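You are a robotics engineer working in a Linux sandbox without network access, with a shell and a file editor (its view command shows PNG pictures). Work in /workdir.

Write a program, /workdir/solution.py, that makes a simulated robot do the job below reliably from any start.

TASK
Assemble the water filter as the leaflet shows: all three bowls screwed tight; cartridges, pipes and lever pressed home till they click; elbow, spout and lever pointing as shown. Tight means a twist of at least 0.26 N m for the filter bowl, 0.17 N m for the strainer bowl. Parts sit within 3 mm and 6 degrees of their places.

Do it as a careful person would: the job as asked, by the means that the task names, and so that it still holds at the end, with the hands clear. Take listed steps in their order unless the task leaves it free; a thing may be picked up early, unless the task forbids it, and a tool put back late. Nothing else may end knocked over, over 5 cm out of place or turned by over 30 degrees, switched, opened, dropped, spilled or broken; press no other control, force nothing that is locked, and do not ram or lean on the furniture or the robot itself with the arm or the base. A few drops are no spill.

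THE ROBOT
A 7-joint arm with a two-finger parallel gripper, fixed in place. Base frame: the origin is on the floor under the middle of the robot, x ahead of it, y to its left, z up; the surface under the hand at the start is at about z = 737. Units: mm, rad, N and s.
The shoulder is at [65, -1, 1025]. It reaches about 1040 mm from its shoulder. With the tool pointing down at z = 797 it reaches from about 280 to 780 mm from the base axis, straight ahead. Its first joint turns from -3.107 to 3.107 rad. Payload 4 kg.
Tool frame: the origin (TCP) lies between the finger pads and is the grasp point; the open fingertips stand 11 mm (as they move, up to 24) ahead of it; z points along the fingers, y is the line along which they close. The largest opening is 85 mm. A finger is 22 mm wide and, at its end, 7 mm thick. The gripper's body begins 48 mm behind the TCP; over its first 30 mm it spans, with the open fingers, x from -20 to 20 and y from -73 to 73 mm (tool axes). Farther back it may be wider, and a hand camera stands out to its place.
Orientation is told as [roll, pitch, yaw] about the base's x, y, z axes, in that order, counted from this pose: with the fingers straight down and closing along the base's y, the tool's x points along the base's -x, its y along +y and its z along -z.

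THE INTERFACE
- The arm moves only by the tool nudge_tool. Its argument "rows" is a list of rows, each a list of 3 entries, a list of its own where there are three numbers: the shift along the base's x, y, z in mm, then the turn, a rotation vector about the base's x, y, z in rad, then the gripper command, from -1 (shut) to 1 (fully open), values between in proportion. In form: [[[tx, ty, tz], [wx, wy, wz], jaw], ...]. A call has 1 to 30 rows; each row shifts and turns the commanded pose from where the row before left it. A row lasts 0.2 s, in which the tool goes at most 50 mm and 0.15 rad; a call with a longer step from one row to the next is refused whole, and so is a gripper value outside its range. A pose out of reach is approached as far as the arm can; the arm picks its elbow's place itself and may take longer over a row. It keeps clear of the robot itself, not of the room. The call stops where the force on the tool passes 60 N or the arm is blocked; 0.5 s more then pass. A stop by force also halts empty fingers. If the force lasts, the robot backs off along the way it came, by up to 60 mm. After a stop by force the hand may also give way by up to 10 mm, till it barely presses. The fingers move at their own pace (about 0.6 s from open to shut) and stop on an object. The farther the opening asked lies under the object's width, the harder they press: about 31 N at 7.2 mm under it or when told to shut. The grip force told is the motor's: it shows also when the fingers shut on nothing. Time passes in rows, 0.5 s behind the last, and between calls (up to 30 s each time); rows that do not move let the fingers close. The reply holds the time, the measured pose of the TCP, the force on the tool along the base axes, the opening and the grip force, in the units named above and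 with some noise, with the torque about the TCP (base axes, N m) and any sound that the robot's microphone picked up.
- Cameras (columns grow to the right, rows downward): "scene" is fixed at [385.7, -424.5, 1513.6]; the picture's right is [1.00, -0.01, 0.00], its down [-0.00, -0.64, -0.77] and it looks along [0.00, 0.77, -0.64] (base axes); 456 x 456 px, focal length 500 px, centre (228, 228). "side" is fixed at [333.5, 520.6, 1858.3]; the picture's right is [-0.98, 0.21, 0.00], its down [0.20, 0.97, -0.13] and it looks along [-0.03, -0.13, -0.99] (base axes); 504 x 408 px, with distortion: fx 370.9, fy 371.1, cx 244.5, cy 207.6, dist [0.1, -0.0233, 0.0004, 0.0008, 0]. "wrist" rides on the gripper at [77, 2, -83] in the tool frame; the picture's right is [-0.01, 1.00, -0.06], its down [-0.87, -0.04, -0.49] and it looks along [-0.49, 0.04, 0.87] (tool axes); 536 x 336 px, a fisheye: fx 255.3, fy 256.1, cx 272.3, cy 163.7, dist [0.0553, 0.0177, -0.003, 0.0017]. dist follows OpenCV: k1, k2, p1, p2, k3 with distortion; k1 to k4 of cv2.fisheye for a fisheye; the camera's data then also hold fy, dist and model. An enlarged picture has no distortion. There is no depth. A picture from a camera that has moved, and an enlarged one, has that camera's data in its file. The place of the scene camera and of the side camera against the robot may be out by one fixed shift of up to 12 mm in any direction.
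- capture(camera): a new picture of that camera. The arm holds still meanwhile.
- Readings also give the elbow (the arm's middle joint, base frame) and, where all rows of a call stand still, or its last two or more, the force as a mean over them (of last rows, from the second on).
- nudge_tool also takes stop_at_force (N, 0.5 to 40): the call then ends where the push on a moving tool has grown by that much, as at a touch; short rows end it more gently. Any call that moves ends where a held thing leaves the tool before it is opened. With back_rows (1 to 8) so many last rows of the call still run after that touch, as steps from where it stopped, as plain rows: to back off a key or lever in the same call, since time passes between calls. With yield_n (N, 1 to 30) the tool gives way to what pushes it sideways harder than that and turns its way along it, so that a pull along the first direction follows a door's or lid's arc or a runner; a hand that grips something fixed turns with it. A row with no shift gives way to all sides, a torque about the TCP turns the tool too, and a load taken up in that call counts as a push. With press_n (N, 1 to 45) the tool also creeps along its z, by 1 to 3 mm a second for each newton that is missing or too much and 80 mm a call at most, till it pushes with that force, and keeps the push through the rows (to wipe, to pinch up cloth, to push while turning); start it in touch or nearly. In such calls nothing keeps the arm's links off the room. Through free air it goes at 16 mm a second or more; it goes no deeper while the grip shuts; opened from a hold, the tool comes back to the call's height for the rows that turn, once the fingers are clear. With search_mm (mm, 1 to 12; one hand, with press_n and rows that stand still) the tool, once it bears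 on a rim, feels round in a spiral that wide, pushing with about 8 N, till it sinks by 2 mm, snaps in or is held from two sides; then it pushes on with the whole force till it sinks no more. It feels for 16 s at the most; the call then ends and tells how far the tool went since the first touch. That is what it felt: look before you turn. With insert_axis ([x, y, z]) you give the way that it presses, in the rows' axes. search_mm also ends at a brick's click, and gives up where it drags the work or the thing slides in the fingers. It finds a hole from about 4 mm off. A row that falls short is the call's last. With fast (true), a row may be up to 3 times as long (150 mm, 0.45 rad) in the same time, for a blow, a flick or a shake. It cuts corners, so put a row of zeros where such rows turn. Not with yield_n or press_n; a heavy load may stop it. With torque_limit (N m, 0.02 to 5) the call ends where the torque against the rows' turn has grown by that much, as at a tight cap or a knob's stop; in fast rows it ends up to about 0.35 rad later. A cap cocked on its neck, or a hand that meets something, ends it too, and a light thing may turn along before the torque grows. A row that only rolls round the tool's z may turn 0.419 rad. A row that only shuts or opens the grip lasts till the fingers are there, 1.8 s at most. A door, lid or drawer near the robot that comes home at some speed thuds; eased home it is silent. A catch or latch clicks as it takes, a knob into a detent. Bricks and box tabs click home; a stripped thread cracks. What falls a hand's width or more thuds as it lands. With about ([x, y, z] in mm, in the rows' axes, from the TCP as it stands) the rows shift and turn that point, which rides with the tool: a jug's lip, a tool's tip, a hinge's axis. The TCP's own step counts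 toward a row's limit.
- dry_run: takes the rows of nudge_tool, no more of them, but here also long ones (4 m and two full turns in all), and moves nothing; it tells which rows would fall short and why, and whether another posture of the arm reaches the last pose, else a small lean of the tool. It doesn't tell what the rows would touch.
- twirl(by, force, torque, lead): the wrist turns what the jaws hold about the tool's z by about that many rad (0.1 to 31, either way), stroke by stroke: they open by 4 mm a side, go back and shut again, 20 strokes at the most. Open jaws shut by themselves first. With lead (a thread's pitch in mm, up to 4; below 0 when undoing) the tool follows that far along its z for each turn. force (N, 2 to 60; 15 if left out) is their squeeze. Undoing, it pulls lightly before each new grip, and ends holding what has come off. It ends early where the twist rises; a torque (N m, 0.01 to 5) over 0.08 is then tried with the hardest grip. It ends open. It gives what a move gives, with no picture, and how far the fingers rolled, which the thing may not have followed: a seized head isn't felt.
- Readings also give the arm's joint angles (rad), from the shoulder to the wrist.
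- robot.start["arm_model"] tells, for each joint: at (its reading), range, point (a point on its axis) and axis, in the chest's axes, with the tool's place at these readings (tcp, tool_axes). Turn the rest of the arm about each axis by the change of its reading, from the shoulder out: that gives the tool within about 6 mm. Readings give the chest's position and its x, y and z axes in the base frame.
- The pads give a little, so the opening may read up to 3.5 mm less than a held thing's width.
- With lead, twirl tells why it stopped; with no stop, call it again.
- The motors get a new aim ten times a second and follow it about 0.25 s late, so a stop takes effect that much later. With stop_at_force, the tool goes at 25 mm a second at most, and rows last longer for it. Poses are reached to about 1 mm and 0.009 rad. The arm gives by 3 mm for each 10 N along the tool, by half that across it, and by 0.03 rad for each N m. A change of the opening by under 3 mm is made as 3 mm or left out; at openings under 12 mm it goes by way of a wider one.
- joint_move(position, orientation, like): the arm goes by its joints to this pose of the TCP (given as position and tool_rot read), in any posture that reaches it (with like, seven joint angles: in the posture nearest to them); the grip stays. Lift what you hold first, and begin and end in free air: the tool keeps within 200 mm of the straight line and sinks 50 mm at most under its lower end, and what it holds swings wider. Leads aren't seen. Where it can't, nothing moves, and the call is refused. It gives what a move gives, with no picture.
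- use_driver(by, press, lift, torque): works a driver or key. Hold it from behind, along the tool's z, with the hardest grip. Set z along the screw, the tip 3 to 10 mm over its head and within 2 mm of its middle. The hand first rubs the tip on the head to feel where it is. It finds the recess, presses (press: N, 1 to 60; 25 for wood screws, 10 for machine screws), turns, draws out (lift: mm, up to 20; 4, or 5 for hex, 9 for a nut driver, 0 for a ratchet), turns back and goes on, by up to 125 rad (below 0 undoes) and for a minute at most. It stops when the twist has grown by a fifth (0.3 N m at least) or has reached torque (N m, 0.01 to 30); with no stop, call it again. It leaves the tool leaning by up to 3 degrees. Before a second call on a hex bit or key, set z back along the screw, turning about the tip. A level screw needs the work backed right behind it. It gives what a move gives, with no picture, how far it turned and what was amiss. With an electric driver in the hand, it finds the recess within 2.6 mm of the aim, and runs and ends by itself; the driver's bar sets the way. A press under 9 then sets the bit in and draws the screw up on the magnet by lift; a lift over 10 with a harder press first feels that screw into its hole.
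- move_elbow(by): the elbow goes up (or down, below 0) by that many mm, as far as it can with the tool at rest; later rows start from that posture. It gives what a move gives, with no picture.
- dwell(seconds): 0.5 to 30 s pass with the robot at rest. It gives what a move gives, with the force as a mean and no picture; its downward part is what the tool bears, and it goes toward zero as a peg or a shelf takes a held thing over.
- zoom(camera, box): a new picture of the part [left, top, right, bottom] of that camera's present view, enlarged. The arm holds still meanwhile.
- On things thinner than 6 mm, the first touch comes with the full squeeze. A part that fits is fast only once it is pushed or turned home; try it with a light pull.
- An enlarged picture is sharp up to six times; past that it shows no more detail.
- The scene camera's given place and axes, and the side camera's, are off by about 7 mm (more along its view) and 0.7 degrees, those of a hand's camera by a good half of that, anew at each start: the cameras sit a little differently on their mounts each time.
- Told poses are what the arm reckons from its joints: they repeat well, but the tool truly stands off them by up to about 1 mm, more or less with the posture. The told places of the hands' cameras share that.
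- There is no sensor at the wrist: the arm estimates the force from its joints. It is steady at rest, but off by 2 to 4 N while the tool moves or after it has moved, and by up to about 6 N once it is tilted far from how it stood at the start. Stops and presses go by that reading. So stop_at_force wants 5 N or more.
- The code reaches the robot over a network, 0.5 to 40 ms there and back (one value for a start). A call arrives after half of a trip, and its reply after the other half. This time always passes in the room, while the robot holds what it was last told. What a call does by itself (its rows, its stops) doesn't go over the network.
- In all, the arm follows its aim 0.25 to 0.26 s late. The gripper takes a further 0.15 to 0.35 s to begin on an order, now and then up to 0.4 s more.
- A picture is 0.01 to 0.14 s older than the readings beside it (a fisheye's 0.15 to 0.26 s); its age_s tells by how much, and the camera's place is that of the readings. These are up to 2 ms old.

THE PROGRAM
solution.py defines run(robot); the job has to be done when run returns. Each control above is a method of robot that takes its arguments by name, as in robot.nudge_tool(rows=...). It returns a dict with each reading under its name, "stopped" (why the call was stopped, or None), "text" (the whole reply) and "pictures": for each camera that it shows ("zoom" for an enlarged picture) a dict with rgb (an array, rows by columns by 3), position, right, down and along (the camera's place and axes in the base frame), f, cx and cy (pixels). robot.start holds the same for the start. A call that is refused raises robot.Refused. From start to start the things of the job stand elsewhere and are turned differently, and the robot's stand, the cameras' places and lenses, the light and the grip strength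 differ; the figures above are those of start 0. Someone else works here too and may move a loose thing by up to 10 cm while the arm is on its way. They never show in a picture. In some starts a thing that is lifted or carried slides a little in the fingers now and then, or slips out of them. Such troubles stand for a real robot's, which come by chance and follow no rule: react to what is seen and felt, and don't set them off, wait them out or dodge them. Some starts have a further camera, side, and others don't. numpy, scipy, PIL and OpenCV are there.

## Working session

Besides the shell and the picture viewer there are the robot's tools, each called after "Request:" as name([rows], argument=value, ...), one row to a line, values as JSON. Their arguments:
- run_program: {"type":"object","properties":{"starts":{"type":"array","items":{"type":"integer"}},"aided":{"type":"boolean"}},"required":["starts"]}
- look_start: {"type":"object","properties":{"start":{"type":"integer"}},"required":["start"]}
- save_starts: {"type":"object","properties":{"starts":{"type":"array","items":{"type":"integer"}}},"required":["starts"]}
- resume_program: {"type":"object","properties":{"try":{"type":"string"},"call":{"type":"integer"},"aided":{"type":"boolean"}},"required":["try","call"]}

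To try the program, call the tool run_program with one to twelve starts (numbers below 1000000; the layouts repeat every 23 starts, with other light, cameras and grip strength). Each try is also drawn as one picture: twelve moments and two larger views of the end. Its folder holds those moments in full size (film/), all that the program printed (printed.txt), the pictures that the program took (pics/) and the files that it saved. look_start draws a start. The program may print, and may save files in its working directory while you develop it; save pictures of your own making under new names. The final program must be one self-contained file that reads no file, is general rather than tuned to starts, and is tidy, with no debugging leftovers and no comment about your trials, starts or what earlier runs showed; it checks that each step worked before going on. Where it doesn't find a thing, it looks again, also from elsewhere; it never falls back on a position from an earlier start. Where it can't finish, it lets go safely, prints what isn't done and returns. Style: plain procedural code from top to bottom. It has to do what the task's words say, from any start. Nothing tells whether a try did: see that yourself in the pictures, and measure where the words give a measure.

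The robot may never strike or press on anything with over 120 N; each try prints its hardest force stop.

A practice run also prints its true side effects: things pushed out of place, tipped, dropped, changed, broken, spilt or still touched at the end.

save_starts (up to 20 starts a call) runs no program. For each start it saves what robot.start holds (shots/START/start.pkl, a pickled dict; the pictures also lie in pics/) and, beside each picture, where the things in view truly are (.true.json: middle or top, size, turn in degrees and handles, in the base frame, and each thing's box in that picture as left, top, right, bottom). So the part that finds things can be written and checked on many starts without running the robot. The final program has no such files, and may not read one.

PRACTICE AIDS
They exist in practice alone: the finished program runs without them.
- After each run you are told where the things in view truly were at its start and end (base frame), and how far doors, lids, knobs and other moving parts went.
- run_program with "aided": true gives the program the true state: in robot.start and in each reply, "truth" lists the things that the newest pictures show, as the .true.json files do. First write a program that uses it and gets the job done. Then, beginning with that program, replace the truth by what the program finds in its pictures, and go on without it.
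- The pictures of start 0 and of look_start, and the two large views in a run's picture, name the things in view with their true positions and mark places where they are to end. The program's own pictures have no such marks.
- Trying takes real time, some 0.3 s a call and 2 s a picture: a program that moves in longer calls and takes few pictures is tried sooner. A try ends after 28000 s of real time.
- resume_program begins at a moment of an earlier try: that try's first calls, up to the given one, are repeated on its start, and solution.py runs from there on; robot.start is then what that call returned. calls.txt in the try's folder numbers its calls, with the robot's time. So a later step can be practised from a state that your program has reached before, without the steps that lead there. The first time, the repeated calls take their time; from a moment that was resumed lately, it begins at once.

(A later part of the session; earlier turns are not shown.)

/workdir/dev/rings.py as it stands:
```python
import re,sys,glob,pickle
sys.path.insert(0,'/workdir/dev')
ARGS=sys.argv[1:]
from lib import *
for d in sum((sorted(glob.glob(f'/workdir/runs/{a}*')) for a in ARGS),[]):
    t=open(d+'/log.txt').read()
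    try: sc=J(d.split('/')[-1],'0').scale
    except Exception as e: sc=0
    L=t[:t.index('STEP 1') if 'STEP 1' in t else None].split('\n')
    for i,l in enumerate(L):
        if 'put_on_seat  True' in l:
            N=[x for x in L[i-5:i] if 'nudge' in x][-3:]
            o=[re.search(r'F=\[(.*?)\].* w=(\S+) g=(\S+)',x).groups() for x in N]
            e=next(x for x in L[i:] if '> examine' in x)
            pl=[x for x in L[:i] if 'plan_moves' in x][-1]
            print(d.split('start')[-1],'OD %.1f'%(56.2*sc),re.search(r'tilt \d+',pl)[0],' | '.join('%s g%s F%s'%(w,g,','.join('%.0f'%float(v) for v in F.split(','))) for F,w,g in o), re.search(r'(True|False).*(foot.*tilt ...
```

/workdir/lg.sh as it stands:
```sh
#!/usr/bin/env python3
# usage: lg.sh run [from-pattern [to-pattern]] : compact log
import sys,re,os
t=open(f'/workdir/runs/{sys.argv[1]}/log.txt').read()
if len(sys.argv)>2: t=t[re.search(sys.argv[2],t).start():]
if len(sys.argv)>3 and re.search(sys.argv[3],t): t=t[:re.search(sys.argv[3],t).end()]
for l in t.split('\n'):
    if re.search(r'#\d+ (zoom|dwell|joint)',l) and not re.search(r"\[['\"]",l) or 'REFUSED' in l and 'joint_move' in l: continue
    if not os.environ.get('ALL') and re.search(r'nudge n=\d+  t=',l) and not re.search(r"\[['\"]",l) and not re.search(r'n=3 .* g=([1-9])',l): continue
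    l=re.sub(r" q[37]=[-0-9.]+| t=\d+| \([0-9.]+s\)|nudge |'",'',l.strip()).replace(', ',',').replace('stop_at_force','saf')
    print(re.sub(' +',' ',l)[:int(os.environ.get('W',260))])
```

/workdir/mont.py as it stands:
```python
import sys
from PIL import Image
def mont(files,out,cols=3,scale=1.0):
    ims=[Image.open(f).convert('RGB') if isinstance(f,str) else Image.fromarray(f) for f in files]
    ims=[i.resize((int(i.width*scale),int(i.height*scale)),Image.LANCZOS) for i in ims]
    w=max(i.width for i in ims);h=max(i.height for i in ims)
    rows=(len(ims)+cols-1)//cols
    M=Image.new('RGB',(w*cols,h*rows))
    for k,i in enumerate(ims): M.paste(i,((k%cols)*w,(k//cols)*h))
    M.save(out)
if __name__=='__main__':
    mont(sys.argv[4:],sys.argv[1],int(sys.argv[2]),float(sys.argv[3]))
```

```bash
cd /workdir && W=170 ./lg.sh 033_start75 'checkpoint 9' 'STEP 9' 2>/dev/null | grep -v fit_any_way | cut -c1-150 | head -90
```

```text
checkpoint 9 646 real 2837
fit fit_near v[652,655] q=0.79 d=[-0.9 0.4 -0.2] rot=[-0.01,-0.02,0.0]
> plan_moves inlet elbow [(5.0,tilt 90 w 11,False)] @655
fit reach_for v[660] q=0.67 d=[-0.2 0.2 0. ] rot=[0.0,-0.0,-0.01]
#661 n=5 {saf: 9} p=[769.3,106.5,764.8] F=[-0.1,0.0,1.6] M=[0.22,0.1,-0.1] w=22.3 g=0.1 
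#662 n=3 p=[769.3,106.6,764.9] F=[-0.2,0.04,1.61] M=[0.22,0.09,-0.1] w=15.6 g=56.8 
> grasp inlet elbow False @664
fit fit_near v[670,673] q=0.79 d=[ 0.2 -1.1 -0.1] rot=[0.0,-0.01,-0.02]
> plan_moves inlet elbow [(4.8,tilt 90 w 11,False)] @673
fit reach_for v[677] q=0.68 d=[-0.1 0.2 0. ] rot=[-0.0,-0.0,-0.0]
#678 n=6 {saf: 9} p=[770.2,105.2,764.6] F=[0.5,0.4,2.3] M=[0.01,0.12,0.15] w=21.1 g=0.1 
#679 n=3 p=[770.2,105.2,764.5] F=[0.44,0.63,2.08] M=[0.01,0.08,0.11] w=15.6 g=56.6 
> grasp inlet elbow False @681
fit fit_near v[687,690] q=0.81 d=[ 0.3 -1.3 0.1] rot=[0.01,-0.01,-0.03]
> plan_moves inlet elbow [(4.6,tilt 90 w 11,False)] @690
fit reach_for v[694] q=0.69 d=[-0.3 -0.2 0. ] rot=[-0.0,-0.0,-0.0]
#695 n=6 {saf: 9} p=[769.3,103.8,764.9] F=[0.2,-0.1,2.4] M=[0.05,0.09,-0.09] w=21.1 g=0.0 
#696 n=3 p=[769.3,103.8,765.0] F=[0.17,-0.11,2.61] M=[0.04,0.08,-0.09] w=15.6 g=56.5 
> grasp inlet elbow False @698
fit fit_near v[704,707] q=0.80 d=[ 0.3 -2.3 -0.2] rot=[0.0,-0.0,-0.03]
> plan_moves inlet elbow [(4.5,tilt 90 w 11,False)] @707
fit reach_for v[711] q=0.74 d=[-0.3 0.1 -0. ] rot=[-0.0,0.0,0.0]
#712 n=6 {saf: 9} p=[769.8,102.9,764.1] F=[0.7,0.6,2.8] M=[0.04,0.19,-0.08] w=18.8 g=0.1 
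#713 n=3 p=[769.8,102.9,764.4] F=[0.62,0.56,2.97] M=[0.07,0.17,-0.09] w=15.1 g=56.5 
> grasp inlet elbow False @715
fit fit_near v[721,724] q=0.80 d=[-0.2 0. 0.2] rot=[-0.01,-0.0,0.01]
> inspect inlet elbow False @724
fit fit_near v[730,733] q=0.78 d=[ 0. 0.4 -0.1] rot=[0.0,-0.02,0.0]
> inspect inlet elbow False @733
fit fit_near v[753,756,759] q=0.79 d=[0.2 0.3 0. ] rot=[-0.0,-0.03,0.01]
fit fit_near v[753,756,759] q=0.81 d=[-0. 0. 0.] rot=[-0.0,-0.0,-0.0]
> inspect inlet elbow False @759
fit fit_near v[762,765,768] q=0.43 d=[-2.9 3.4 0. ] rot=[0.02,0.02,-0.03]
fit fit_near v[762,765,768] q=0.80 d=[-0. -0. 0.] rot=[-0.0,-0.01,-0.0]
> inspect inlet elbow False @768
fit fit_near v[771,774,777] q=0.35 d=[-8.2 -3.9 -0.3] rot=[-0.0,0.01,0.13]
fit fit_near v[771,774,777] q=0.81 d=[ 0. 0. -0.] rot=[0.0,0.01,0.0]
> inspect inlet elbow False @777
fit fit_near v[780,783,786] q=0.30 d=[ 2.6 -0.2 0.4] rot=[-0.01,0.01,-0.09]
fit fit_near v[780,783,786] q=0.44 d=[-0.7 0.2 0. ] rot=[-0.01,0.0,0.01]
> inspect inlet elbow False @786
fit fit_near v[805,808,811] q=0.79 d=[-0.7 0.8 -0.2] rot=[-0.0,-0.03,0.0]
fit fit_near v[805,808,811] q=0.82 d=[-0. -0. 0.] rot=[-0.0,-0.0,0.0]
> inspect inlet elbow False @811
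fit fit_near v[814,817,820] q=0.41 d=[0.6 0.2 0. ] rot=[0.01,-0.02,-0.0]
fit fit_near v[814,817,820] q=0.81 d=[-0. -0. 0.1] rot=[0.0,0.0,-0.0]
> inspect inlet elbow False @820
fit fit_near v[823,826,829] q=0.36 d=[-2.8 2.3 -0.3] rot=[-0.0,-0.02,0.17]
fit fit_near v[823,826,829] q=0.81 d=[-0. 0. 0.] rot=[-0.0,-0.0,0.0]
> inspect inlet elbow False @829
fit fit_near v[832,835,838] q=0.30 d=[9.1 0.4 0.3] rot=[-0.0,0.0,-0.01]
fit fit_near v[832,835,838] q=0.41 d=[ 0.1 -0.1 -0. ] rot=[0.0,0.0,-0.0]
> inspect inlet elbow False @838
> plan_moves inlet elbow [(4.6,tilt 90 w 11,False)] @838
fit reach_for v[842] q=0.75 d=[-0.5 0.1 -0. ] rot=[-0.0,0.0,-0.0]
#843 n=6 {saf: 9} p=[768.7,104.2,763.3] F=[-0.2,1.2,3.4] M=[0.05,0.08,-0.07] w=18.8 g=0.0 
#844 n=3 p=[768.6,104.2,763.3] F=[-0.23,1.23,3.47] M=[0.05,0.08,-0.06] w=15.1 g=56.7 
> grasp inlet elbow False @846
fit fit_near v[852,855,858] q=0.81 d=[ 0.1 0.7 -0.1] rot=[0.0,0.0,-0.0]
> inspect inlet elbow False @858
fit fit_near v[864,867,870] q=0.49 d=[0.6 0.3 0.8] rot=[0.02,-0.01,0.02]
fit fit_near v[864,867,870] q=0.81 d=[-0. -0. 0.] rot=[0.0,0.01,-0.0]
> inspect inlet elbow False @870
fit fit_near v[873,876,879] q=0.45 d=[0.1 0.4 0.6] rot=[0.01,-0.01,0.02]
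fit fit_near v[873,876,879] q=0.82 d=[ 0. -0. 0.] rot=[-0.0,0.0,0.0]
> inspect inlet elbow False @879
fit fit_near v[899,902,905] q=0.79 d=[ 0.4 0.4 -0.2] rot=[-0.01,-0.03,0.01]
fit fit_near v[899,902,905] q=0.82 d=[-0. 0. -0.] rot=[-0.0,-0.0,-0.0]
> inspect inlet elbow False @905
fit fit_near v[908,911,914] q=0.42 d=[ 0.4 -3.3 0.3] rot=[0.0,-0.01,-0.01]
fit fit_near v[908,911,914] q=0.80 d=[-0. -0. 0.1] rot=[0.0,0.0,0.0]
> inspect inlet elbow False @914
fit fit_near v[917,920,923] q=0.37 d=[ 6.1 -3.5 0.1] rot=[0.0,-0.0,-0.07]
fit fit_near v[917,920,923] q=0.80 d=[ 0. 0. -0.1] rot=[0.0,0.0,-0.0]
> inspect inlet elbow False @923
fit fit_near v[926,929,932] q=0.33 d=[ 6. -6.2 0.4] rot=[-0.01,0.02,0.2]
fit fit_near v[926,929,932] q=0.38 d=[-0.1 -0.2 -0.2] rot=[-0.0,0.0,-0.01]
> inspect inlet elbow False @932
fit fit_near v[950,953,956] q=0.78 d=[-1. 0.9 0.1] rot=[-0.0,-0.02,0.01]
fit fit_near v[950,953,956] q=0.81 d=[-0. 0. 0.] rot=[0.0,0.0,-0.0]
> inspect inlet elbow False @956
fit fit_near v[959,962,965] q=0.35 d=[-3.5 3.3 -0.1] rot=[0.02,0.02,-0.08]
fit fit_near v[959,962,965] q=0.81 d=[ 0. -0. 0.1] rot=[0.0,0.01,-0.0]
> inspect inlet elbow False @965
fit fit_near v[968,971,974] q=0.33 d=[ 0.2 -0.8 0.1] rot=[0.0,-0.0,-0.02]
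fit fit_near v[968,971,974] q=0.81 d=[-0. 0. 0.] rot=[-0.0,-0.0,-0.0]
> inspect inlet elbow False @974
fit fit_near v[977,980,983] q=0.49 d=[9.2 1.9 0.4] rot=[-0.02,0.01,0.21]
fit fit_near v[977,980,983] q=0.82 d=[ 0. -0. 0.] rot=[0.0,0.01,-0.0]
> inspect inlet elbow False @983
```

```bash
cd /workdir && cat src/80_grip.py; grep -n -A14 '"inlet elbow"' src/60_kit.py | head -60
```

```text
# ---------------------------------------------------------------- choosing grips

def grips_at(points, closing, width, tilts, depths, cost=0.0, rolls=(0 * Z,), corners=()):
    """Rows of point, approach, closing line, width, depth, offset and cost.

    The tilt counts from the part's -z, else its -x. The point lies a depth behind the middle of the fingertips, or as
    far inside one of their `corners`, which lets tilted fingers reach a part that lies low. On a round piece, the
    grips are also turned by the `rolls`.
    """
    first = -X if closing[2] > 0.5 else -Z
    bites = [(depth, 0) for depth in depths] + [(depth, side * (11 - depth)) for depth in corners for side in (-1, 1)]
    axes = [(turn(roll) @ turn(closing * np.radians(tilt)) @ first, turn(roll) @ closing,
             abs(tilt) / 200 + np.linalg.norm(roll)) for roll in rolls for tilt in tilts]
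    return [[*point, *approach, *(line * side), width, depth, offset,
             cost + skew + (max(depths) - depth + abs(offset) / 3) / 12 + 0.4 * max(4 - depth, 0)]
            for point in points for approach, line, skew in axes for depth, offset in bites for side in (-1, 1)]


def grip_table(name):
    fan, both_ways = range(0, 181, 15), range(-180, 180, 15)
    slight, full = np.c_[[0, -0.22, 0.22, -0.44, 0.44]], np.c_[[0, -0.25, 0.25, -0.6, 0.6, -1.1, 1.1, 1.57]]
    if "ring" in name:
        return (grips_at([Z * 2], Y, 56.2, [0, 12, 24, 45, 70], [1, 2, 3, 4])
                + grips_at([(0, 24.1, 2)], Y, 8, [-15, 0, 15], [1, 2, 3, 4], 1.5, slight * X, [1.5]))
    if "cartridge" in name:
        return grips_at([Z * 22, Z * 48, Z * 62, Z * 76], Y, 31.2, fan, [5, 9, 13])
    if "filter bowl" in name:
        return grips_at([Z * 30, Z * 54, Z * 70, Z * 86], Y, 53.4, fan, [10, 17])
    if "strainer bowl" in name:
        return grips_at([Z * 30, Z * 40], Y, 36.6, fan, [6, 10, 14]) + grips_at([Z * 27], Z, 54, [0], [8], 1.0)
    if "gauze" in name:
        return (grips_at([Z * 14, Z * 32], Y, 19.6, fan, [4, 7], corners=[5])
                + grips_at([Z * 22], Z, 44, [0], [2, 5], 1.0, corners=[5]))
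    if "link" in name:
        return (grips_at([Z * 56], Y, 12, range(-45, 46, 15), [6, 9])
                + grips_at([Z * 36], X, 68, both_ways, [4], 1.0, corners=[3])
                + grips_at([Z * 56], Z, 12, both_ways, [4], 1.0, full * X, [3])
                + grips_at([(-28, 0, 25), (28, 0, 25)], X, 12, both_ways, [4], 2.0, full * Z, [3]))
    if "elbow" in name:
        return (grips_at([Z * 46], Y, 18, range(-45, 46, 15), [9], 0.0, slight * Z)
                + grips_at([(14.1, 0, 46)], X, 46.2, both_ways, [4.5, 6], 0.3, slight[:3] * Z / 2, [4.5, 6])
                + grips_at([Z * 12, Z * 24], X, 11.6, both_ways, [3, 4.5], 0.8, full * Z, [3])
                + grips_at([(29, 0, 46)], Z, 10.6, both_ways, [3, 5], 0.8, full * X, [4]))
    if "lever" in name:
        return (grips_at([Z * 12], Y, 23.8, both_ways, [3, 7], 0.0, np.outer(range(-4, 5), Z / 4))
                + grips_at([(13.9, 0, 16)], X, 51.6, both_ways, [3, 8], 1.0, slight[:3] * Z, [2.5, 5])
                + grips_at([Z * 10.5], Z, 21, both_ways, [3, 7], 2.0))
    return (grips_at([(2, 0, 122)], Y, 12, range(-30, 46, 15), [14])
            + grips_at([(8.8, 0, 141)], Y, 12, range(-15, 91, 15), [11], 0.5)
            + grips_at([(36, 0, 150)], Y, 12, range(-60, 61, 15), [8], 1.5, slight * X)
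            + grips_at([Z * 50, Z * 100], X, 12, both_ways, [4], 3.0, full * Z, [3])
            + grips_at([(36, 0, 150)], Z, 12, both_ways, [4], 3.0, slight * X, [3]))


def clears_part(job, kind, hold, opening):
    """Whether the hand, at a pose in a part's frame, is clear of that part."""
    balls = np.vstack([hand_balls(job, opening), finger_balls(opening)])
    return min((distance_to(solid, carry(hold, balls[:, :3])) - balls[:, 3]).min() for solid in kind.solids) > 1


def grips_of(job, part):
    """The grips of a part. `hold` is the tool's pose in the part's frame, `point` lies between the pads."""
    if not hasattr(part.kind, "grips"):
        part.kind.grips = []
        for row in np.array(grip_table(part.name)):
            point, approach, closing, width = row[:3] * job.scale, row[3:6], row[6:9], row[9] * job.scale
            depth, offset, cost = row[10:]
            axes = frame(approach, np.cross(closing, approach))
            hold = pose(point, axes) @ pose((offset, 0, depth - fingertip(width)))
            if clears_part(job, part.kind, hold, width + 4):
                part.kind.grips.append(Record(hold=hold, point=point, width=width, cost=cost, askew=None))
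    return part.kind.grips


def grips_for_corner(job, part):
    """More grips for a part in a tight place: at finer tilts, and begun askew, so that the fingers turn it straight."""
    grips, up = [], part.pose[2, :3]
    for grip in grips_of(job, part):
        if part.kind.round or grip.hold[:3, 2] @ up < -0.7 and abs(grip.hold[:3, 1] @ up) < 0.55:
            skews = (-5, 6) if grip.width < 14 and abs(up[2]) < 0.5 else (0, 1)
            for tilt, skew in lattice((-1, 2), skews) * [0.087, 0.14]:
                hold = turned_about(grip.hold, grip.point, grip.hold[:3, 1] * tilt)
                askew = Record(hold=turned_about(hold, grip.point, up * skew), cost=grip.cost + 3 * abs(skew),
                               width=grip.width / np.cos(skew) + 22 * np.tan(abs(skew)))
                if clears_part(job, part.kind, askew.hold, askew.width + 8):
                    grips.append(Record(hold=hold, point=grip.point, width=grip.width, cost=grip.cost, askew=askew))
    return grips


def way_out(tools):
    """The steepest way up that keeps to the plane between the fingers."""
    return unit(Z - tools[..., :3, 1] * tools[..., 2:3, 1])


def pose_costs(job, part, tools, width, leeway=0.0):
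    """How awkward each tool pose is for taking or leaving a part; infinite where it can't be done.

    With `leeway`, the hand may come that many mm nearer to things.
    """
    costs = np.full(len(tools), np.inf)
    opening = min(width + 9, FULL_OPENING)
    fingers, hand = np.vstack([finger_balls(width), finger_balls(opening)]), hand_balls(job, opening)
    lowest = carry(tools, fingers[:, :3])[..., 2].min(1) - job.level
    left = np.flatnonzero((tools[:, 2, 2] < 0.1) & (np.abs(tools[:, 2, 1]) < 0.55) & (lowest > -0.2 - min(leeway, 1.1)))
    if not len(left):
        return costs
    joints, slack = joints_for(job.arm, tools[left])
    total = 2 * np.maximum(0.45 - slack, 0) + np.maximum(np.abs(joints[:, 6]) - 2.2, 0) + 2 * np.abs(tools[left, 2, 1])
    total += np.maximum(1.0 - lowest[left], 0)
    clear = (slack > max(0.08 - 0.02 * leeway, 0.03)) & (forearm_gaps(job, joints) > 10 - 2 * leeway)
    for rise in (0, 60, 20, 40):
        left, total = left[clear], total[clear]
        if not len(left):
            return costs
        raised = tools[left]
        raised[:, :3, 3] += way_out(raised) * rise
        near = gaps_of(job, fingers, raised, (part.name, "table"))
        far = gaps_of(job, hand, raised, (part.name,))
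        total += 0.25 * np.maximum(1 - near / 8, 0) + 0.4 * np.maximum(1 - far / 22, 0) ** 2
        total += np.maximum(1.5 - near, 0) + 0.5 * np.maximum(4 - far, 0)
        slack = joints_for(job.arm, raised)[1]
        clear = (near > 0.3 - leeway) & (far > 1 - leeway) & (slack > max(0.06 - 0.02 * leeway, 0.02))
    balls = np.vstack([fingers, hand])
    for solid in job.clutter:
        total += np.clip(-(distance_to(solid, carry(tools[left], balls[:, :3])) - balls[:, 3]).min(1) / 8, 0, 4)
    costs[left[clear]] = total[clear]
    return costs


def grip_costs(job, part, grips, poses, extra=0.0, leeway=0.0):
    """For each of some poses of a part and each grip, the cost of having the hand there."""
    costs = np.zeros((len(poses), len(grips)))
    widths = np.array([grip.width for grip in grips])
    for width in set(widths):
        tools = np.array(poses)[:, None] @ np.array([grip.hold for grip in grips])[widths == width]
        some = pose_costs(job, part, tools.reshape(-1, 4, 4), width, leeway)
        costs[:, widths == width] = some.reshape(len(poses), -1)
    return costs + np.reshape(extra, (-1, 1)) + np.array([grip.cost for grip in grips]) / 2


def likenesses(part, where):
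    """The poses that can't be told from this one."""
    return spins(where, 24 if part.kind.round else 1)


def free_spots(job, part):
    """Three places on the worktop, at an easy reach, where a part may be laid down."""
    points = carry(job.worktop, lattice(*zip(job.extent[0] + 65, job.extent[1] - 65, (15, 15)), (4, 5)))
    solids = [solid for name, solids in job.solids.items() if name not in ("table", part.name) for solid in solids]
    room = np.min([distance_to(solid, points) for solid in solids], 0)
    merit = np.minimum(room, part.kind.size + 45) - 0.15 * np.abs(np.hypot(points[:, 0], points[:, 1]) - 520)
    spots = []
    for _ in range(3):
        spots.append(points[merit.argmax()] - 4 * Z)
        merit[np.linalg.norm(points - spots[-1], axis=1) < 90] = -np.inf
    return spots


def lowest_point(kind, poses):
    return (carry(poses, kind.balls[:, :3])[..., 2] - kind.balls[:, 3]).min(-1)


def rests_at(job, part, spot):
    """The poses in which a part may be laid down at a spot, clear of all else."""
    poses = np.array([pose(spot, turn(Z * yaw)) @ lie for lie in part.kind.rests[:2 if part.kind.round else None]
                      for yaw in np.arange(0, 6.2, 7 if part.kind.round and abs(lie[2, 2]) > 0.9 else np.pi / 4)])
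    grounded = lowest_point(part.kind, poses) < job.level + 2
    return poses[grounded & (gaps_of(job, part.kind.balls, poses, ("table", part.name)) > 8)]


def best_moves(grips, starts, take, goals, leave, final):
    total = take.min(0) + leave.min(0)
    return [Record(cost=total[k], grip=grips[k], start=starts[take[:, k].argmin()], goal=goals[leave[:, k].argmin()],
                   final=final) for k in np.argsort(total)[:6] if np.isfinite(total[k])]


def plan_moves(job, part, goals, extra=0.0):
    """Ways to take a part to one of some poses, or to a rest from where that is easier; the best first.

    Failing those, or with no goals, ways just to get it out of where it lies.
    """
    grips, starts = grips_of(job, part), likenesses(part, part.pose)
    take = grip_costs(job, part, grips, starts)
    more = grips_for_corner(job, part) if take.min() > 1.8 else []
    for leeway in (0, 3, 7) if more else ():
        costs = grip_costs(job, part, [grip.askew for grip in more], starts, 0.0, leeway)
        best = np.argsort(costs.min(0))[:30]
        grips, take = grips + [more[k] for k in best], np.hstack([take, costs[:, best]])
        if np.isfinite(take.min()):
            break
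    leave = np.full((len(goals), len(grips)), np.nan) if goals else np.zeros((1, len(grips)))

    def leaving(taking):
        """The costs at the goals, worked out only for the grips that can be taken."""
        new = np.flatnonzero(np.isfinite(taking.min(0)) & np.isnan(leave[0]))
        if len(new):
            leave[:, new] = grip_costs(job, part, [grips[k] for k in new], goals, extra)
        return np.where(np.isnan(leave), np.inf, leave)

    moves = best_moves(grips, starts, take, goals, leaving(take), True) if goals else []
    for spot in free_spots(job, part):
        if min((move.cost for move in moves), default=np.inf) < 2.6 or np.isinf(take).all():
            break
        for where in rests_at(job, part, spot):
            between = likenesses(part, where)
            there = grip_costs(job, part, grips, between)
            onward = min((there.min(0) + leaving(there).min(0)).min(), job.chance.uniform(8, 11)) + 1.0
            moves += best_moves(grips, starts, take, between, there + onward, False)[:1]
    moves = moves or best_moves(grips, starts, take, [None], np.zeros((1, len(grips))), False)
    return sorted(moves, key=lambda move: move.cost)


def plan_shove(job, part):
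    """The poses of a level push, square or aslant, by which the shut fingertips give a part more room; or None."""
    leans = [turn(side * lean) @ FINGERS_DOWN for side in ring_points(1, 0, 8) for lean in (0.1, 0.4, 0.7)]
    hands = np.array([spun @ pose(-fingertip(0) * Z) for axes in leans for spun in spins(pose(axes=axes), 12)])
    elsewhere, plans = set(job.solids) - {part.name}, []
    for side in bearing(part.pose[:3, 2]) + np.arange(4) * np.pi / 2:
        starts = pose([*part.last[:2], max(part.last[2] - 6, job.level + 4)], turn(Z * side)) @ hands
        for _ in range(60):
            starts[gaps_of(job, finger_balls(0), starts, elsewhere) < 5, :3, 3] -= 2 * heading(side)
        touches = shifted(starts, 7 * heading(side))
        first = np.where(gaps_of(job, hand_balls(job, 0), touches) > 3, pose_costs(job, part, starts, 0), np.inf)
        for slant in (0, -0.3, 0.3, -0.6, 0.6):
            way = 60 * heading(side + slant)
            path = np.array([shifted(part.pose, way * far) for far in np.linspace(0, 1, 4)])
            room = gaps_of(job, part.kind.balls, path, ("table", part.name))
            if room.min() > room[0] - 3 and carry(inverse(job.worktop), part.last + 3 * way)[1] > job.extent[0][1]:
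                costs = first + pose_costs(job, part, shifted(touches, way), 0) + abs(slant) - room[-1] / 5
                k = costs.argmin()
                plans.append(Record(cost=costs[k], poses=(starts[k], touches[k], shifted(touches[k], way))))
    return min((plan for plan in plans if np.isfinite(plan.cost)), key=lambda plan: plan.cost, default=None)

102:        "inlet elbow": shape(scale, elbow, "blue", [*spaced(Z * 2, Z * 54, 5), *spaced((8, 0, 46), (35, 0, 46), 5)],
103-                             [(X * 1.49, 8.2), (X * -1.49, 8.2), (Y * 2.96, 20)], (0, 1), round=False),
104-        "tap lever": shape(scale, lever, "blue", [*ring_points(8, 16, 6), *spaced((12, 0, 16), (38, 0, 16), 5)],
105-                           [(Y * 0, 16), (X * quarter, 11.9), (X * -quarter, 11.9), (X * np.pi, 5)], round=False),
106-        "curved spout": shape(scale, spout, "grey",
107-                              [*spaced(Z * 25, Z * 115, 10), *bend((32, 0, 119), 32, 0, np.pi, 9)],
108-                              [(Y * 0.025, 105.3), (X * quarter, 6), (X * -quarter, 6)], round=False),
109-        "pipe rack": shape(scale, rack, "wood", lattice((-80, 81, 32), (-45, 46, 30), (22, 23)), [(Y * 0, 22)],
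110-                           round=False),
111-    }
112-
113-
```

```bash
cd /workdir && ls runs/033_start75/f06[5-7]* && python mont.py tmp/a.png 3 0.8 runs/033_start75/f0652.jpg runs/033_start75/f0655.jpg runs/033_start75/f0660.jpg
```

```text
runs/033_start75/f0652.jpg
runs/033_start75/f0655.jpg
runs/033_start75/f0660.jpg
runs/033_start75/f0670.jpg
runs/033_start75/f0673.jpg
runs/033_start75/f0677.jpg
```

View /workdir/tmp/a.png

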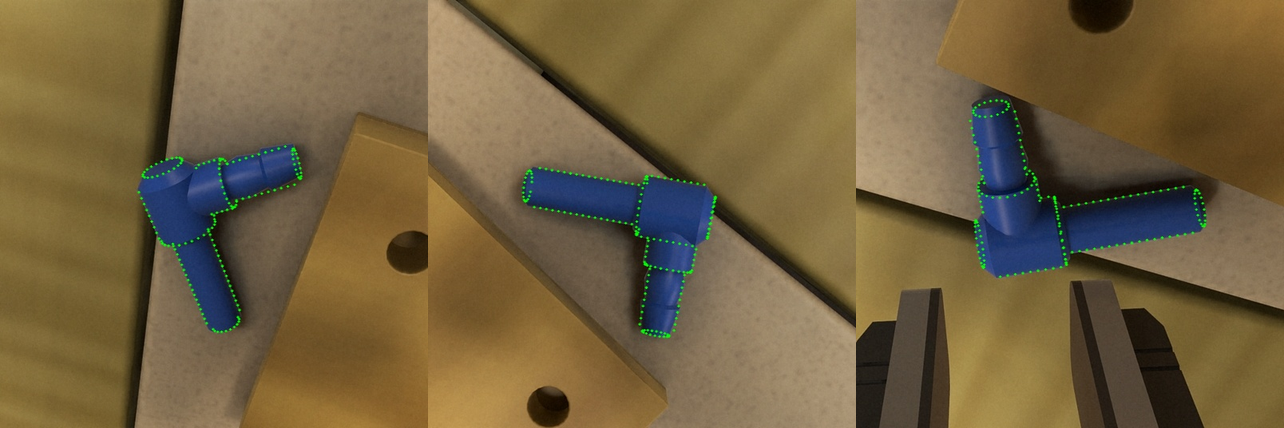

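```bash
cd /workdir && cat dev/raw.py; python dev/raw.py 033_start77 82 84 94 97 98 108 111 112 116
```

```text
exec(open('dev/lib.py').read())
ims=[label(cv2.resize(v.rgb,(400,400)),v.n) for v in V(sys.argv[1],*map(int,sys.argv[2:]))]
ims+=[ims[0]*0]*(-len(ims)%min(4,len(ims)))
Image.fromarray(np.vstack([np.hstack(ims[k:k+4]) for k in range(0,len(ims),4)])).save('tmp/a.png')
```

View /workdir/tmp/a.png

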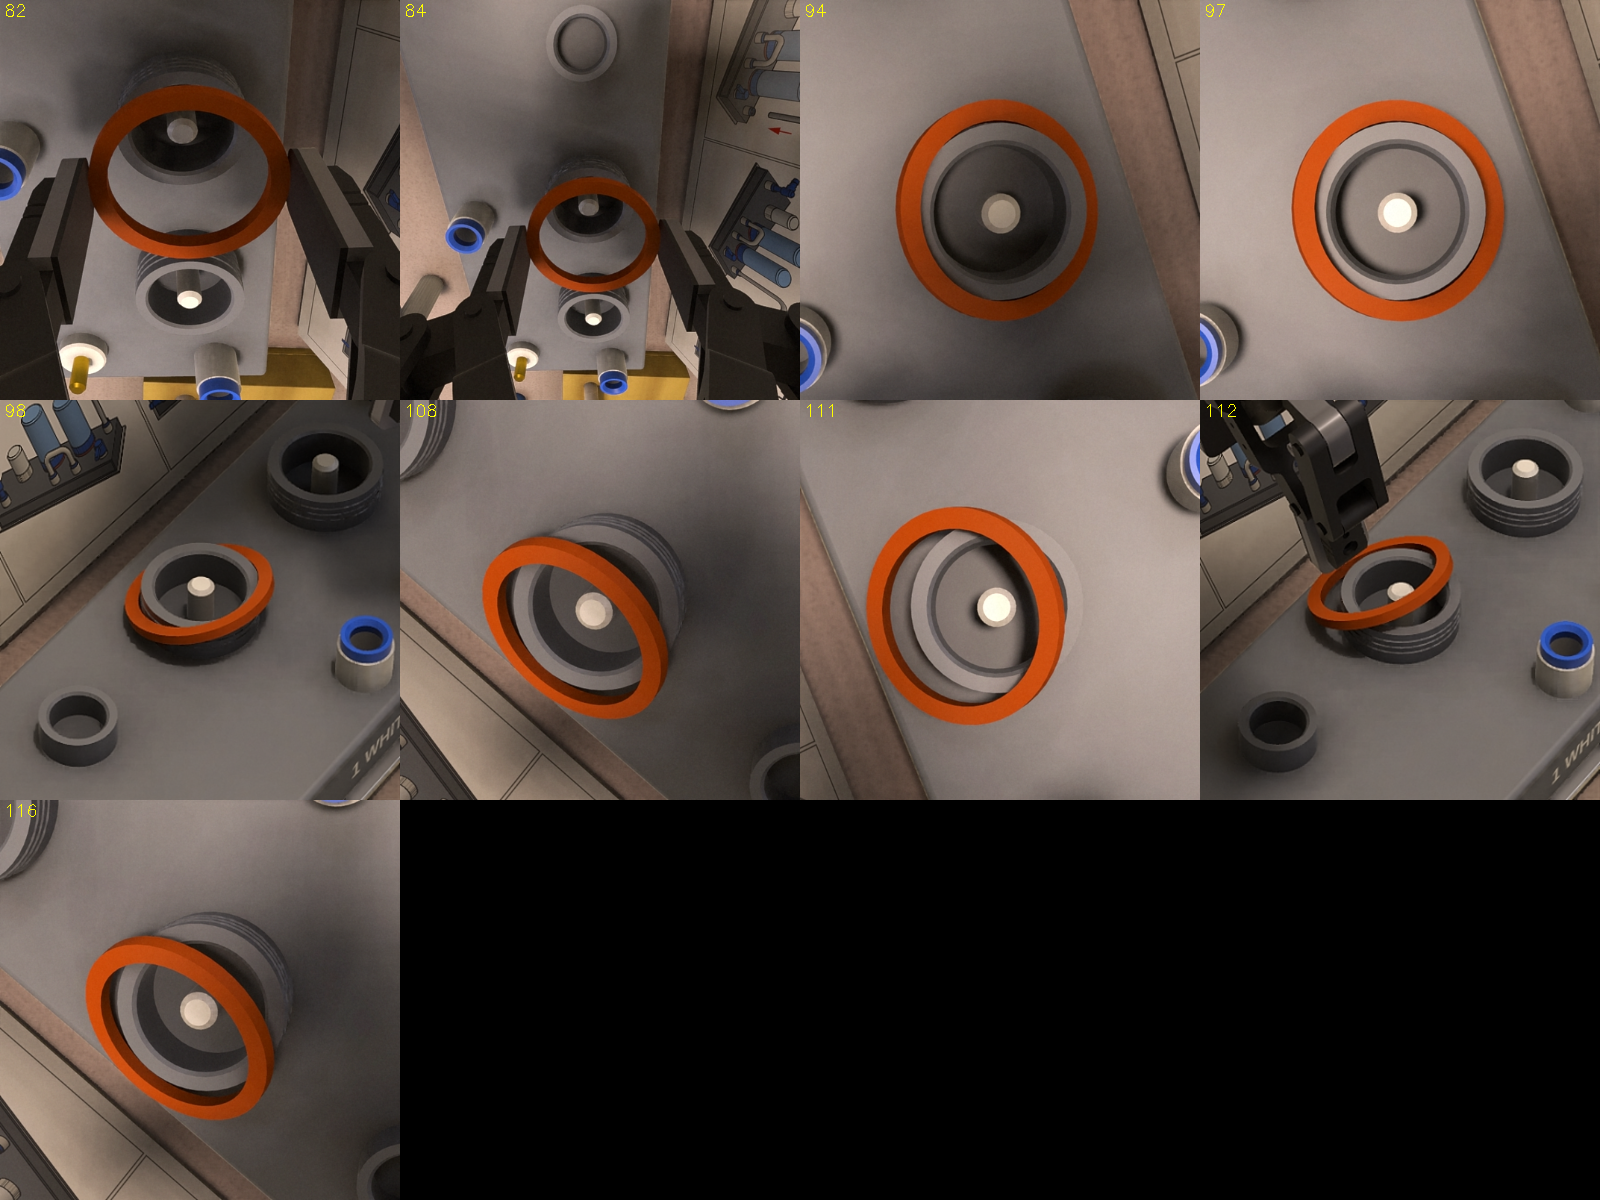

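```bash
cd /workdir && grep -E "#(7[1-3]|8[6-9]|9[01]|10[0-5]) " runs/033_start77/log.txt | cut -c1-330; python dev/rings.py 033 | head -40; python dev/rings.py 027 | head -30
```

```text
   #71 nudge n=6 {'stop_at_force': 9} t=180 p=[148.5, 425.0, 776.4] F=[1.2, 0.4, -0.2] M=[-0.21, 0.25, 0.05] w=85.1 g=0.0 q3=-0.03 q7=0.95  (1.4s)
   #72 nudge n=3  t=182 p=[148.6, 424.8, 777.4] F=[0.91, 0.13, -0.25] M=[-0.13, 0.19, 0.04] w=59.2 g=0.1 q3=-0.03 q7=0.95  (1.7s)
   #73 nudge n=6 {'stop_at_force': 12} t=185 p=[148.4, 424.3, 837.1] F=[0.4, -0.4, -1.2] M=[-0.05, 0.0, 0.0] w=59.2 g=0.2 q3=-0.05 q7=0.94  (3.2s)
   #86 nudge n=2 {'stop_at_force': 9} t=198 p=[473.7, 285.4, 825.2] F=[1.0, -0.6, 0.2] M=[0.1, 0.12, 0.03] w=59.2 g=0.5 q3=-0.04 q7=1.76  (1.8s)
   #87 nudge n=1 {'stop_at_force': 9} t=199 p=[473.3, 285.9, 820.0] F=[0.4, 0.2, 1.2] M=[-0.1, 0.06, 0.1] w=59.2 g=0.1 q3=-0.04 q7=1.76  (0.7s)
   #88 nudge n=15  t=202 p=[473.5, 285.9, 812.3] F=[0.85, -0.52, -1.0] M=[0.08, 0.23, -0.03] w=59.2 g=0.1 q3=-0.05 q7=1.76  (2.7s)
   #89 nudge n=6 {'stop_at_force': 7} t=204 p=[473.4, 285.8, 806.7] F=[1.2, -0.3, -1.0] M=[-0.06, 0.33, 0.08] w=59.2 g=0.0 q3=-0.05 q7=1.75  (1.1s)
   #90 nudge n=3  t=206 p=[473.4, 285.8, 806.7] F=[1.19, -0.32, -0.98] M=[-0.06, 0.33, 0.08] w=82.1 g=0.0 q3=-0.05 q7=1.75  (0.7s)
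   #91 nudge n=5  t=207 p=[473.5, 285.8, 866.9] F=[0.7, 0.2, -1.4] M=[-0.16, -0.04, 0.02] w=82.4 g=0.1 q3=-0.07 q7=1.75  (0.8s)
   #100 nudge n=3  t=216 p=[507.1, 234.5, 899.5] F=[-0.36, -0.19, -0.9] M=[0.09, -0.14, 0.04] w=51.1 g=0.0 q3=0.02 q7=1.91  (1.2s)
   #101 joint n=0 dq=0.03 dp=[-0.4 -0.3 -0. ] t=227 p=[472.8, 285.9, 860.7] F=[0.1, -0.8, -1.5] M=[0.02, -0.15, -0.02] w=51.1 g=0.1 q3=0.03 q7=-1.37  (4.6s)
   #102 nudge n=3 {'stop_at_force': 9} t=228 p=[473.2, 286.4, 830.8] F=[0.3, 0.5, -0.3] M=[-0.12, 0.13, 0.09] w=51.1 g=0.1 q3=0.03 q7=-1.36  (0.9s)
   #103 nudge n=24 {'stop_at_force': 14} t=233 p=[471.1, 285.0, 816.9] F=[-2.1, -2.4, 4.8] M=[-0.07, 0.05, -0.05] w=52.0 g=4.4 q3=0.04 q7=-1.36 ["stopped in row 22: the force on the tool changed by as much as was asked; the commanded pose now lies on the row's line, as far along as the tool got"] (5.9s)
   #104 nudge n=3  t=236 p=[471.0, 284.5, 817.7] F=[-0.89, -1.3, 1.62] M=[-0.03, -0.06, 0.02] w=67.1 g=0.1 q3=0.04 q7=-1.36  (3.1s)
   #105 nudge n=5  t=238 p=[473.2, 287.0, 875.8] F=[0.4, -0.4, -1.0] M=[-0.04, 0.02, -0.08] w=67.1 g=0.0 q3=0.04 q7=-1.36  (0.8s)
71 OD 58.0 tilt 0 56.4 g0.0 F1,1,1 | 56.4 g0.6 F2,-1,1 | 56.4 g0.0 F1,1,1 ('True', 'foot 33.1 tilt 0.1')
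71 OD 58.0 tilt 0 56.4 g0.2 F1,1,0 | 56.4 g0.8 F1,2,1 | 56.4 g0.0 F1,2,2 ('True', 'foot 33.1 tilt 0.0')
72 OD 55.6 tilt 0 54.4 g0.3 F-2,1,-0 | 54.4 g0.1 F0,2,-1 | 54.4 g0.5 F-1,-0,-0 ('True', 'foot 33.2 tilt 0.0')
72 OD 55.6 tilt 0 54.4 g0.6 F-1,-0,0 | 54.4 g0.1 F-1,-0,-1 | 54.4 g0.1 F-2,1,-2 ('True', 'foot 33.3 tilt 0.0')
73 OD 53.0 tilt 12 52.4 g0.0 F1,1,1 | 52.4 g0.1 F1,0,1 | 52.4 g0.0 F0,-0,1 ('True', 'foot 33.1 tilt 0.0')
73 OD 53.0 tilt 12 51.6 g0.1 F0,1,1 | 51.6 g0.0 F-0,0,0 | 51.6 g0.4 F1,-0,-0 ('True', 'foot 33.0 tilt 0.0')
74 OD 57.1 tilt 12 55.2 g0.6 F1,-0,2 | 55.2 g0.1 F1,-1,2 | 55.2 g0.5 F-0,0,4 ('True', 'foot 33.1 tilt 0.1')
74 OD 57.1 tilt 12 55.7 g0.4 F1,1,2 | 55.7 g1.4 F-0,1,3 | 55.7 g0.2 F-0,1,2 ('True', 'foot 33.2 tilt 0.1')
75 OD 57.7 tilt 0 56.4 g0.0 F-0,1,2 | 56.4 g0.3 F-0,1,1 | 56.4 g0.2 F-0,0,2 ('True', 'foot 33.1 tilt 0.1')
75 OD 57.7 tilt 0 56.4 g0.2 F-0,0,2 | 56.4 g0.1 F1,0,1 | 56.4 g0.2 F0,-1,2 ('True', 'foot 33.2 tilt 0.0')
76 OD 59.0 tilt 0 58.3 g0.0 F0,0,0 | 58.3 g0.1 F0,-0,-1 | 58.3 g0.2 F0,-1,0 ('True', 'foot 33.1 tilt 0.1')
76 OD 59.0 tilt 12 58.3 g0.2 F1,-0,0 | 58.3 g0.0 F-0,-0,-0 | 58.3 g0.1 F-1,-0,0 ('True', 'foot 33.1 tilt 0.1')
77 OD 60.5 tilt 0 59.2 g0.1 F0,0,1 | 59.2 g0.1 F1,-1,-1 | 59.2 g0.0 F1,-0,-1 ('True', 'foot 43.2 tilt 17.9')
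77 OD 60.5 tilt 12 59.2 g1.0 F1,0,0 | 59.2 g0.0 F1,-0,-2 | 59.2 g0.3 F1,-1,2 ('True', 'foot 53.4 tilt 23.0')
77 OD 60.5 tilt 0 58.9 g0.2 F1,1,1 | 58.9 g1.5 F2,-0,1 | 58.9 g1.2 F1,-1,2 ('False', 'foot 38.7 tilt 0.3')
77 OD 60.5 tilt 0 58.9 g0.3 F0,-0,-1 | 59.6 g2.6 F3,1,2 | 59.6 g2.5 F3,-0,2 ('True', 'foot 51.1 tilt 23.8')
77 OD 60.5 tilt 0 59.2 g0.0 F0,-0,-0 | 59.2 g0.0 F0,-0,0 | 59.2 g0.2 F0,-1,1 ('True', 'foot 37.6 tilt 0.5')
78 OD 55.8 tilt 0 54.5 g0.5 F-2,1,-0 | 54.5 g0.7 F-2,-0,-0 | 54.5 g0.5 F-1,1,-0 ('True', 'foot 33.2 tilt 0.0')
78 OD 55.8 tilt 12 54.5 g0.0 F0,2,-1 | 54.5 g0.6 F1,1,-2 | 54.5 g0.2 F2,1,-1 ('True', 'foot 33.2 tilt 0.1')
79 OD 54.9 tilt 12 53.3 g0.2 F2,2,3 | 53.3 g0.6 F2,3,1 | 53.3 g0.4 F2,1,2 ('True', 'foot 33.2 tilt 0.0')
79 OD 54.9 tilt 0 53.3 g0.7 F1,0,3 | 53.3 g0.7 F1,2,1 | 53.3 g0.0 F2,-1,1 ('True', 'foot 33.2 tilt 0.1')
80 OD 58.5 tilt 12 56.9 g0.3 F1,-1,2 | 56.9 g0.6 F0,-2,1 | 56.9 g0.1 F2,-1,3 ('True', 'foot 33.1 tilt 0.1')
80 OD 58.5 tilt 12 56.9 g0.1 F0,-2,1 | 56.9 g0.7 F-0,-3,0 | 56.9 g0.4 F1,-1,0 ('True', 'foot 33.1 tilt 0.1')
81 OD 52.7 tilt 0 51.1 g0.1 F1,2,-3 | 51.1 g0.8 F3,2,-0 | 51.1 g0.4 F0,3,-1 ('True', 'foot 33.4 tilt 0.0')
81 OD 52.7 tilt 0 51.1 g0.2 F1,3,-2 | 51.5 g0.9 F2,1,-0 | 51.1 g0.2 F1,1,-2 ('True', 'foot 33.3 tilt 0.1')
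82 OD 53.4 tilt 0 52.5 g0.5 F-0,-0,-0 | 52.5 g0.1 F1,1,0 | 52.5 g0.3 F1,0,-0 ('True', 'foot 33.3 tilt 0.1')
82 OD 53.4 tilt 0 51.5 g0.4 F0,-1,-0 | 51.5 g0.6 F-0,0,0 | 51.5 g0.1 F1,0,-1 ('True', 'foot 33.3 tilt 0.0')
58 OD 52.7 tilt 0 51.3 g0.2 F-1,-1,1 | 51.3 g0.6 F1,0,1 | 51.3 g1.0 F-0,-1,0 ('True', 'foot 33.1 tilt 0.0')
58 OD 52.7 tilt 0 51.3 g0.2 F-0,-2,0 | 51.3 g0.6 F-0,-1,1 | 51.3 g0.2 F-2,-2,1 ('True', 'foot 33.3 tilt 0.0')
59 OD 53.6 tilt 0 52.4 g0.2 F-0,0,0 | 52.4 g0.1 F0,1,0 | 52.4 g0.4 F-1,0,-0 ('True', 'foot 33.2 tilt 0.0')
59 OD 53.6 tilt 0 52.4 g0.1 F-1,1,1 | 52.4 g1.0 F0,2,2 | 52.4 g0.3 F-0,0,0 ('True', 'foot 33.2 tilt 0.1')
60 OD 54.3 tilt 12 53.3 g0.6 F0,0,0 | 53.3 g0.5 F0,-0,-0 | 53.3 g0.5 F0,-0,1 ('True', 'foot 33.1 tilt 0.0')
60 OD 54.3 tilt 12 53.3 g0.2 F-0,0,-0 | 53.3 g0.2 F-1,0,-1 | 53.3 g0.1 F-1,0,-1 ('True', 'foot 33.1 tilt 0.0')
61 OD 58.6 tilt 12 57.3 g0.1 F1,-1,0 | 57.5 g1.3 F-0,-2,1 | 56.4 g0.1 F-0,-1,2 ('True', 'foot 33.2 tilt 0.1')
61 OD 58.6 tilt 12 57.3 g0.3 F0,-0,2 | 57.3 g1.5 F1,2,2 | 58.0 g6.9 F0,0,2 ('True', 'foot 33.2 tilt 0.0')
62 OD 57.8 tilt 12 56.5 g0.1 F0,-0,0 | 56.5 g0.2 F3,0,2 | 56.5 g0.1 F2,-1,2 ('True', 'foot 33.2 tilt 0.0')
62 OD 57.8 tilt 0 56.5 g0.0 F-0,-1,2 | 56.5 g0.7 F1,0,2 | 56.5 g0.1 F1,-0,2 ('True', 'foot 33.3 tilt 0.1')
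63 OD 52.5 tilt 0 51.2 g0.2 F0,0,0 | 51.2 g0.5 F0,-1,0 | 51.2 g0.1 F-0,0,1 ('True', 'foot 33.2 tilt 0.0')
63 OD 52.5 tilt 12 51.2 g0.0 F-0,-1,1 | 51.2 g0.7 F-1,0,1 | 51.2 g0.2 F-1,-0,0 ('True', 'foot 33.2 tilt 0.0')
64 OD 53.6 tilt 12 52.4 g0.1 F-0,-1,0 | 52.4 g1.2 F2,1,2 | 52.4 g0.4 F1,-0,0 ('True', 'foot 33.3 tilt 0.0')
64 OD 53.6 tilt 12 52.4 g0.0 F0,-0,0 | 52.4 g0.2 F-0,0,0 | 52.4 g0.0 F0,1,1 ('True', 'foot 33.2 tilt 0.0')
65 OD 59.8 tilt 0 58.5 g0.3 F0,-0,2 | 58.5 g1.0 F1,-1,1 | 58.5 g0.2 F1,-2,1 ('True', 'foot 33.1 tilt 0.0')
65 OD 59.8 tilt 12 58.5 g0.4 F2,-2,0 | 58.5 g0.6 F3,-1,1 | 58.5 g0.3 F0,-1,1 ('True', 'foot 33.1 tilt 0.0')
66 OD 58.0 tilt 0 56.5 g0.4 F-0,1,2 | 56.5 g0.4 F-1,2,3 | 56.5 g0.7 F-0,2,3 ('True', 'foot 33.1 tilt 0.0')
66 OD 58.0 tilt 0 56.5 g0.0 F0,2,2 | 56.5 g0.2 F0,3,1 | 56.5 g0.3 F-0,2,2 ('True', 'foot 33.1 tilt 0.0')
67 OD 60.1 tilt 0 58.4 g0.1 F0,1,2 | 58.4 g0.4 F1,2,1 | 58.4 g0.5 F0,1,1 ('True', 'foot 33.1 tilt 0.0')
67 OD 60.1 tilt 12 58.4 g0.3 F0,0,1 | 58.4 g0.1 F1,0,1 | 58.4 g0.2 F0,1,1 ('True', 'foot 33.1 tilt 0.0')
68 OD 56.4 tilt 0 55.2 g0.2 F0,2,-0 | 55.2 g0.2 F0,1,0 | 55.2 g0.1 F-0,1,-1 ('True', 'foot 33.1 tilt 0.1')
68 OD 56.4 tilt 12 55.2 g0.2 F0,2,-1 | 55.2 g0.5 F1,1,1 | 55.2 g0.2 F1,2,1 ('True', 'foot 33.2 tilt 0.1')
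70 OD 57.9 tilt 0 56.4 g0.2 F-0,1,-1 | 56.4 g0.3 F1,1,-1 | 56.4 g0.1 F0,2,-0 ('True', 'foot 33.0 tilt 0.0')
70 OD 57.9 tilt 12 56.4 g0.1 F0,1,1 | 56.4 g1.0 F-1,3,-0 | 56.4 g0.5 F-1,2,-1 ('True', 'foot 33.1 tilt 0.0')
```

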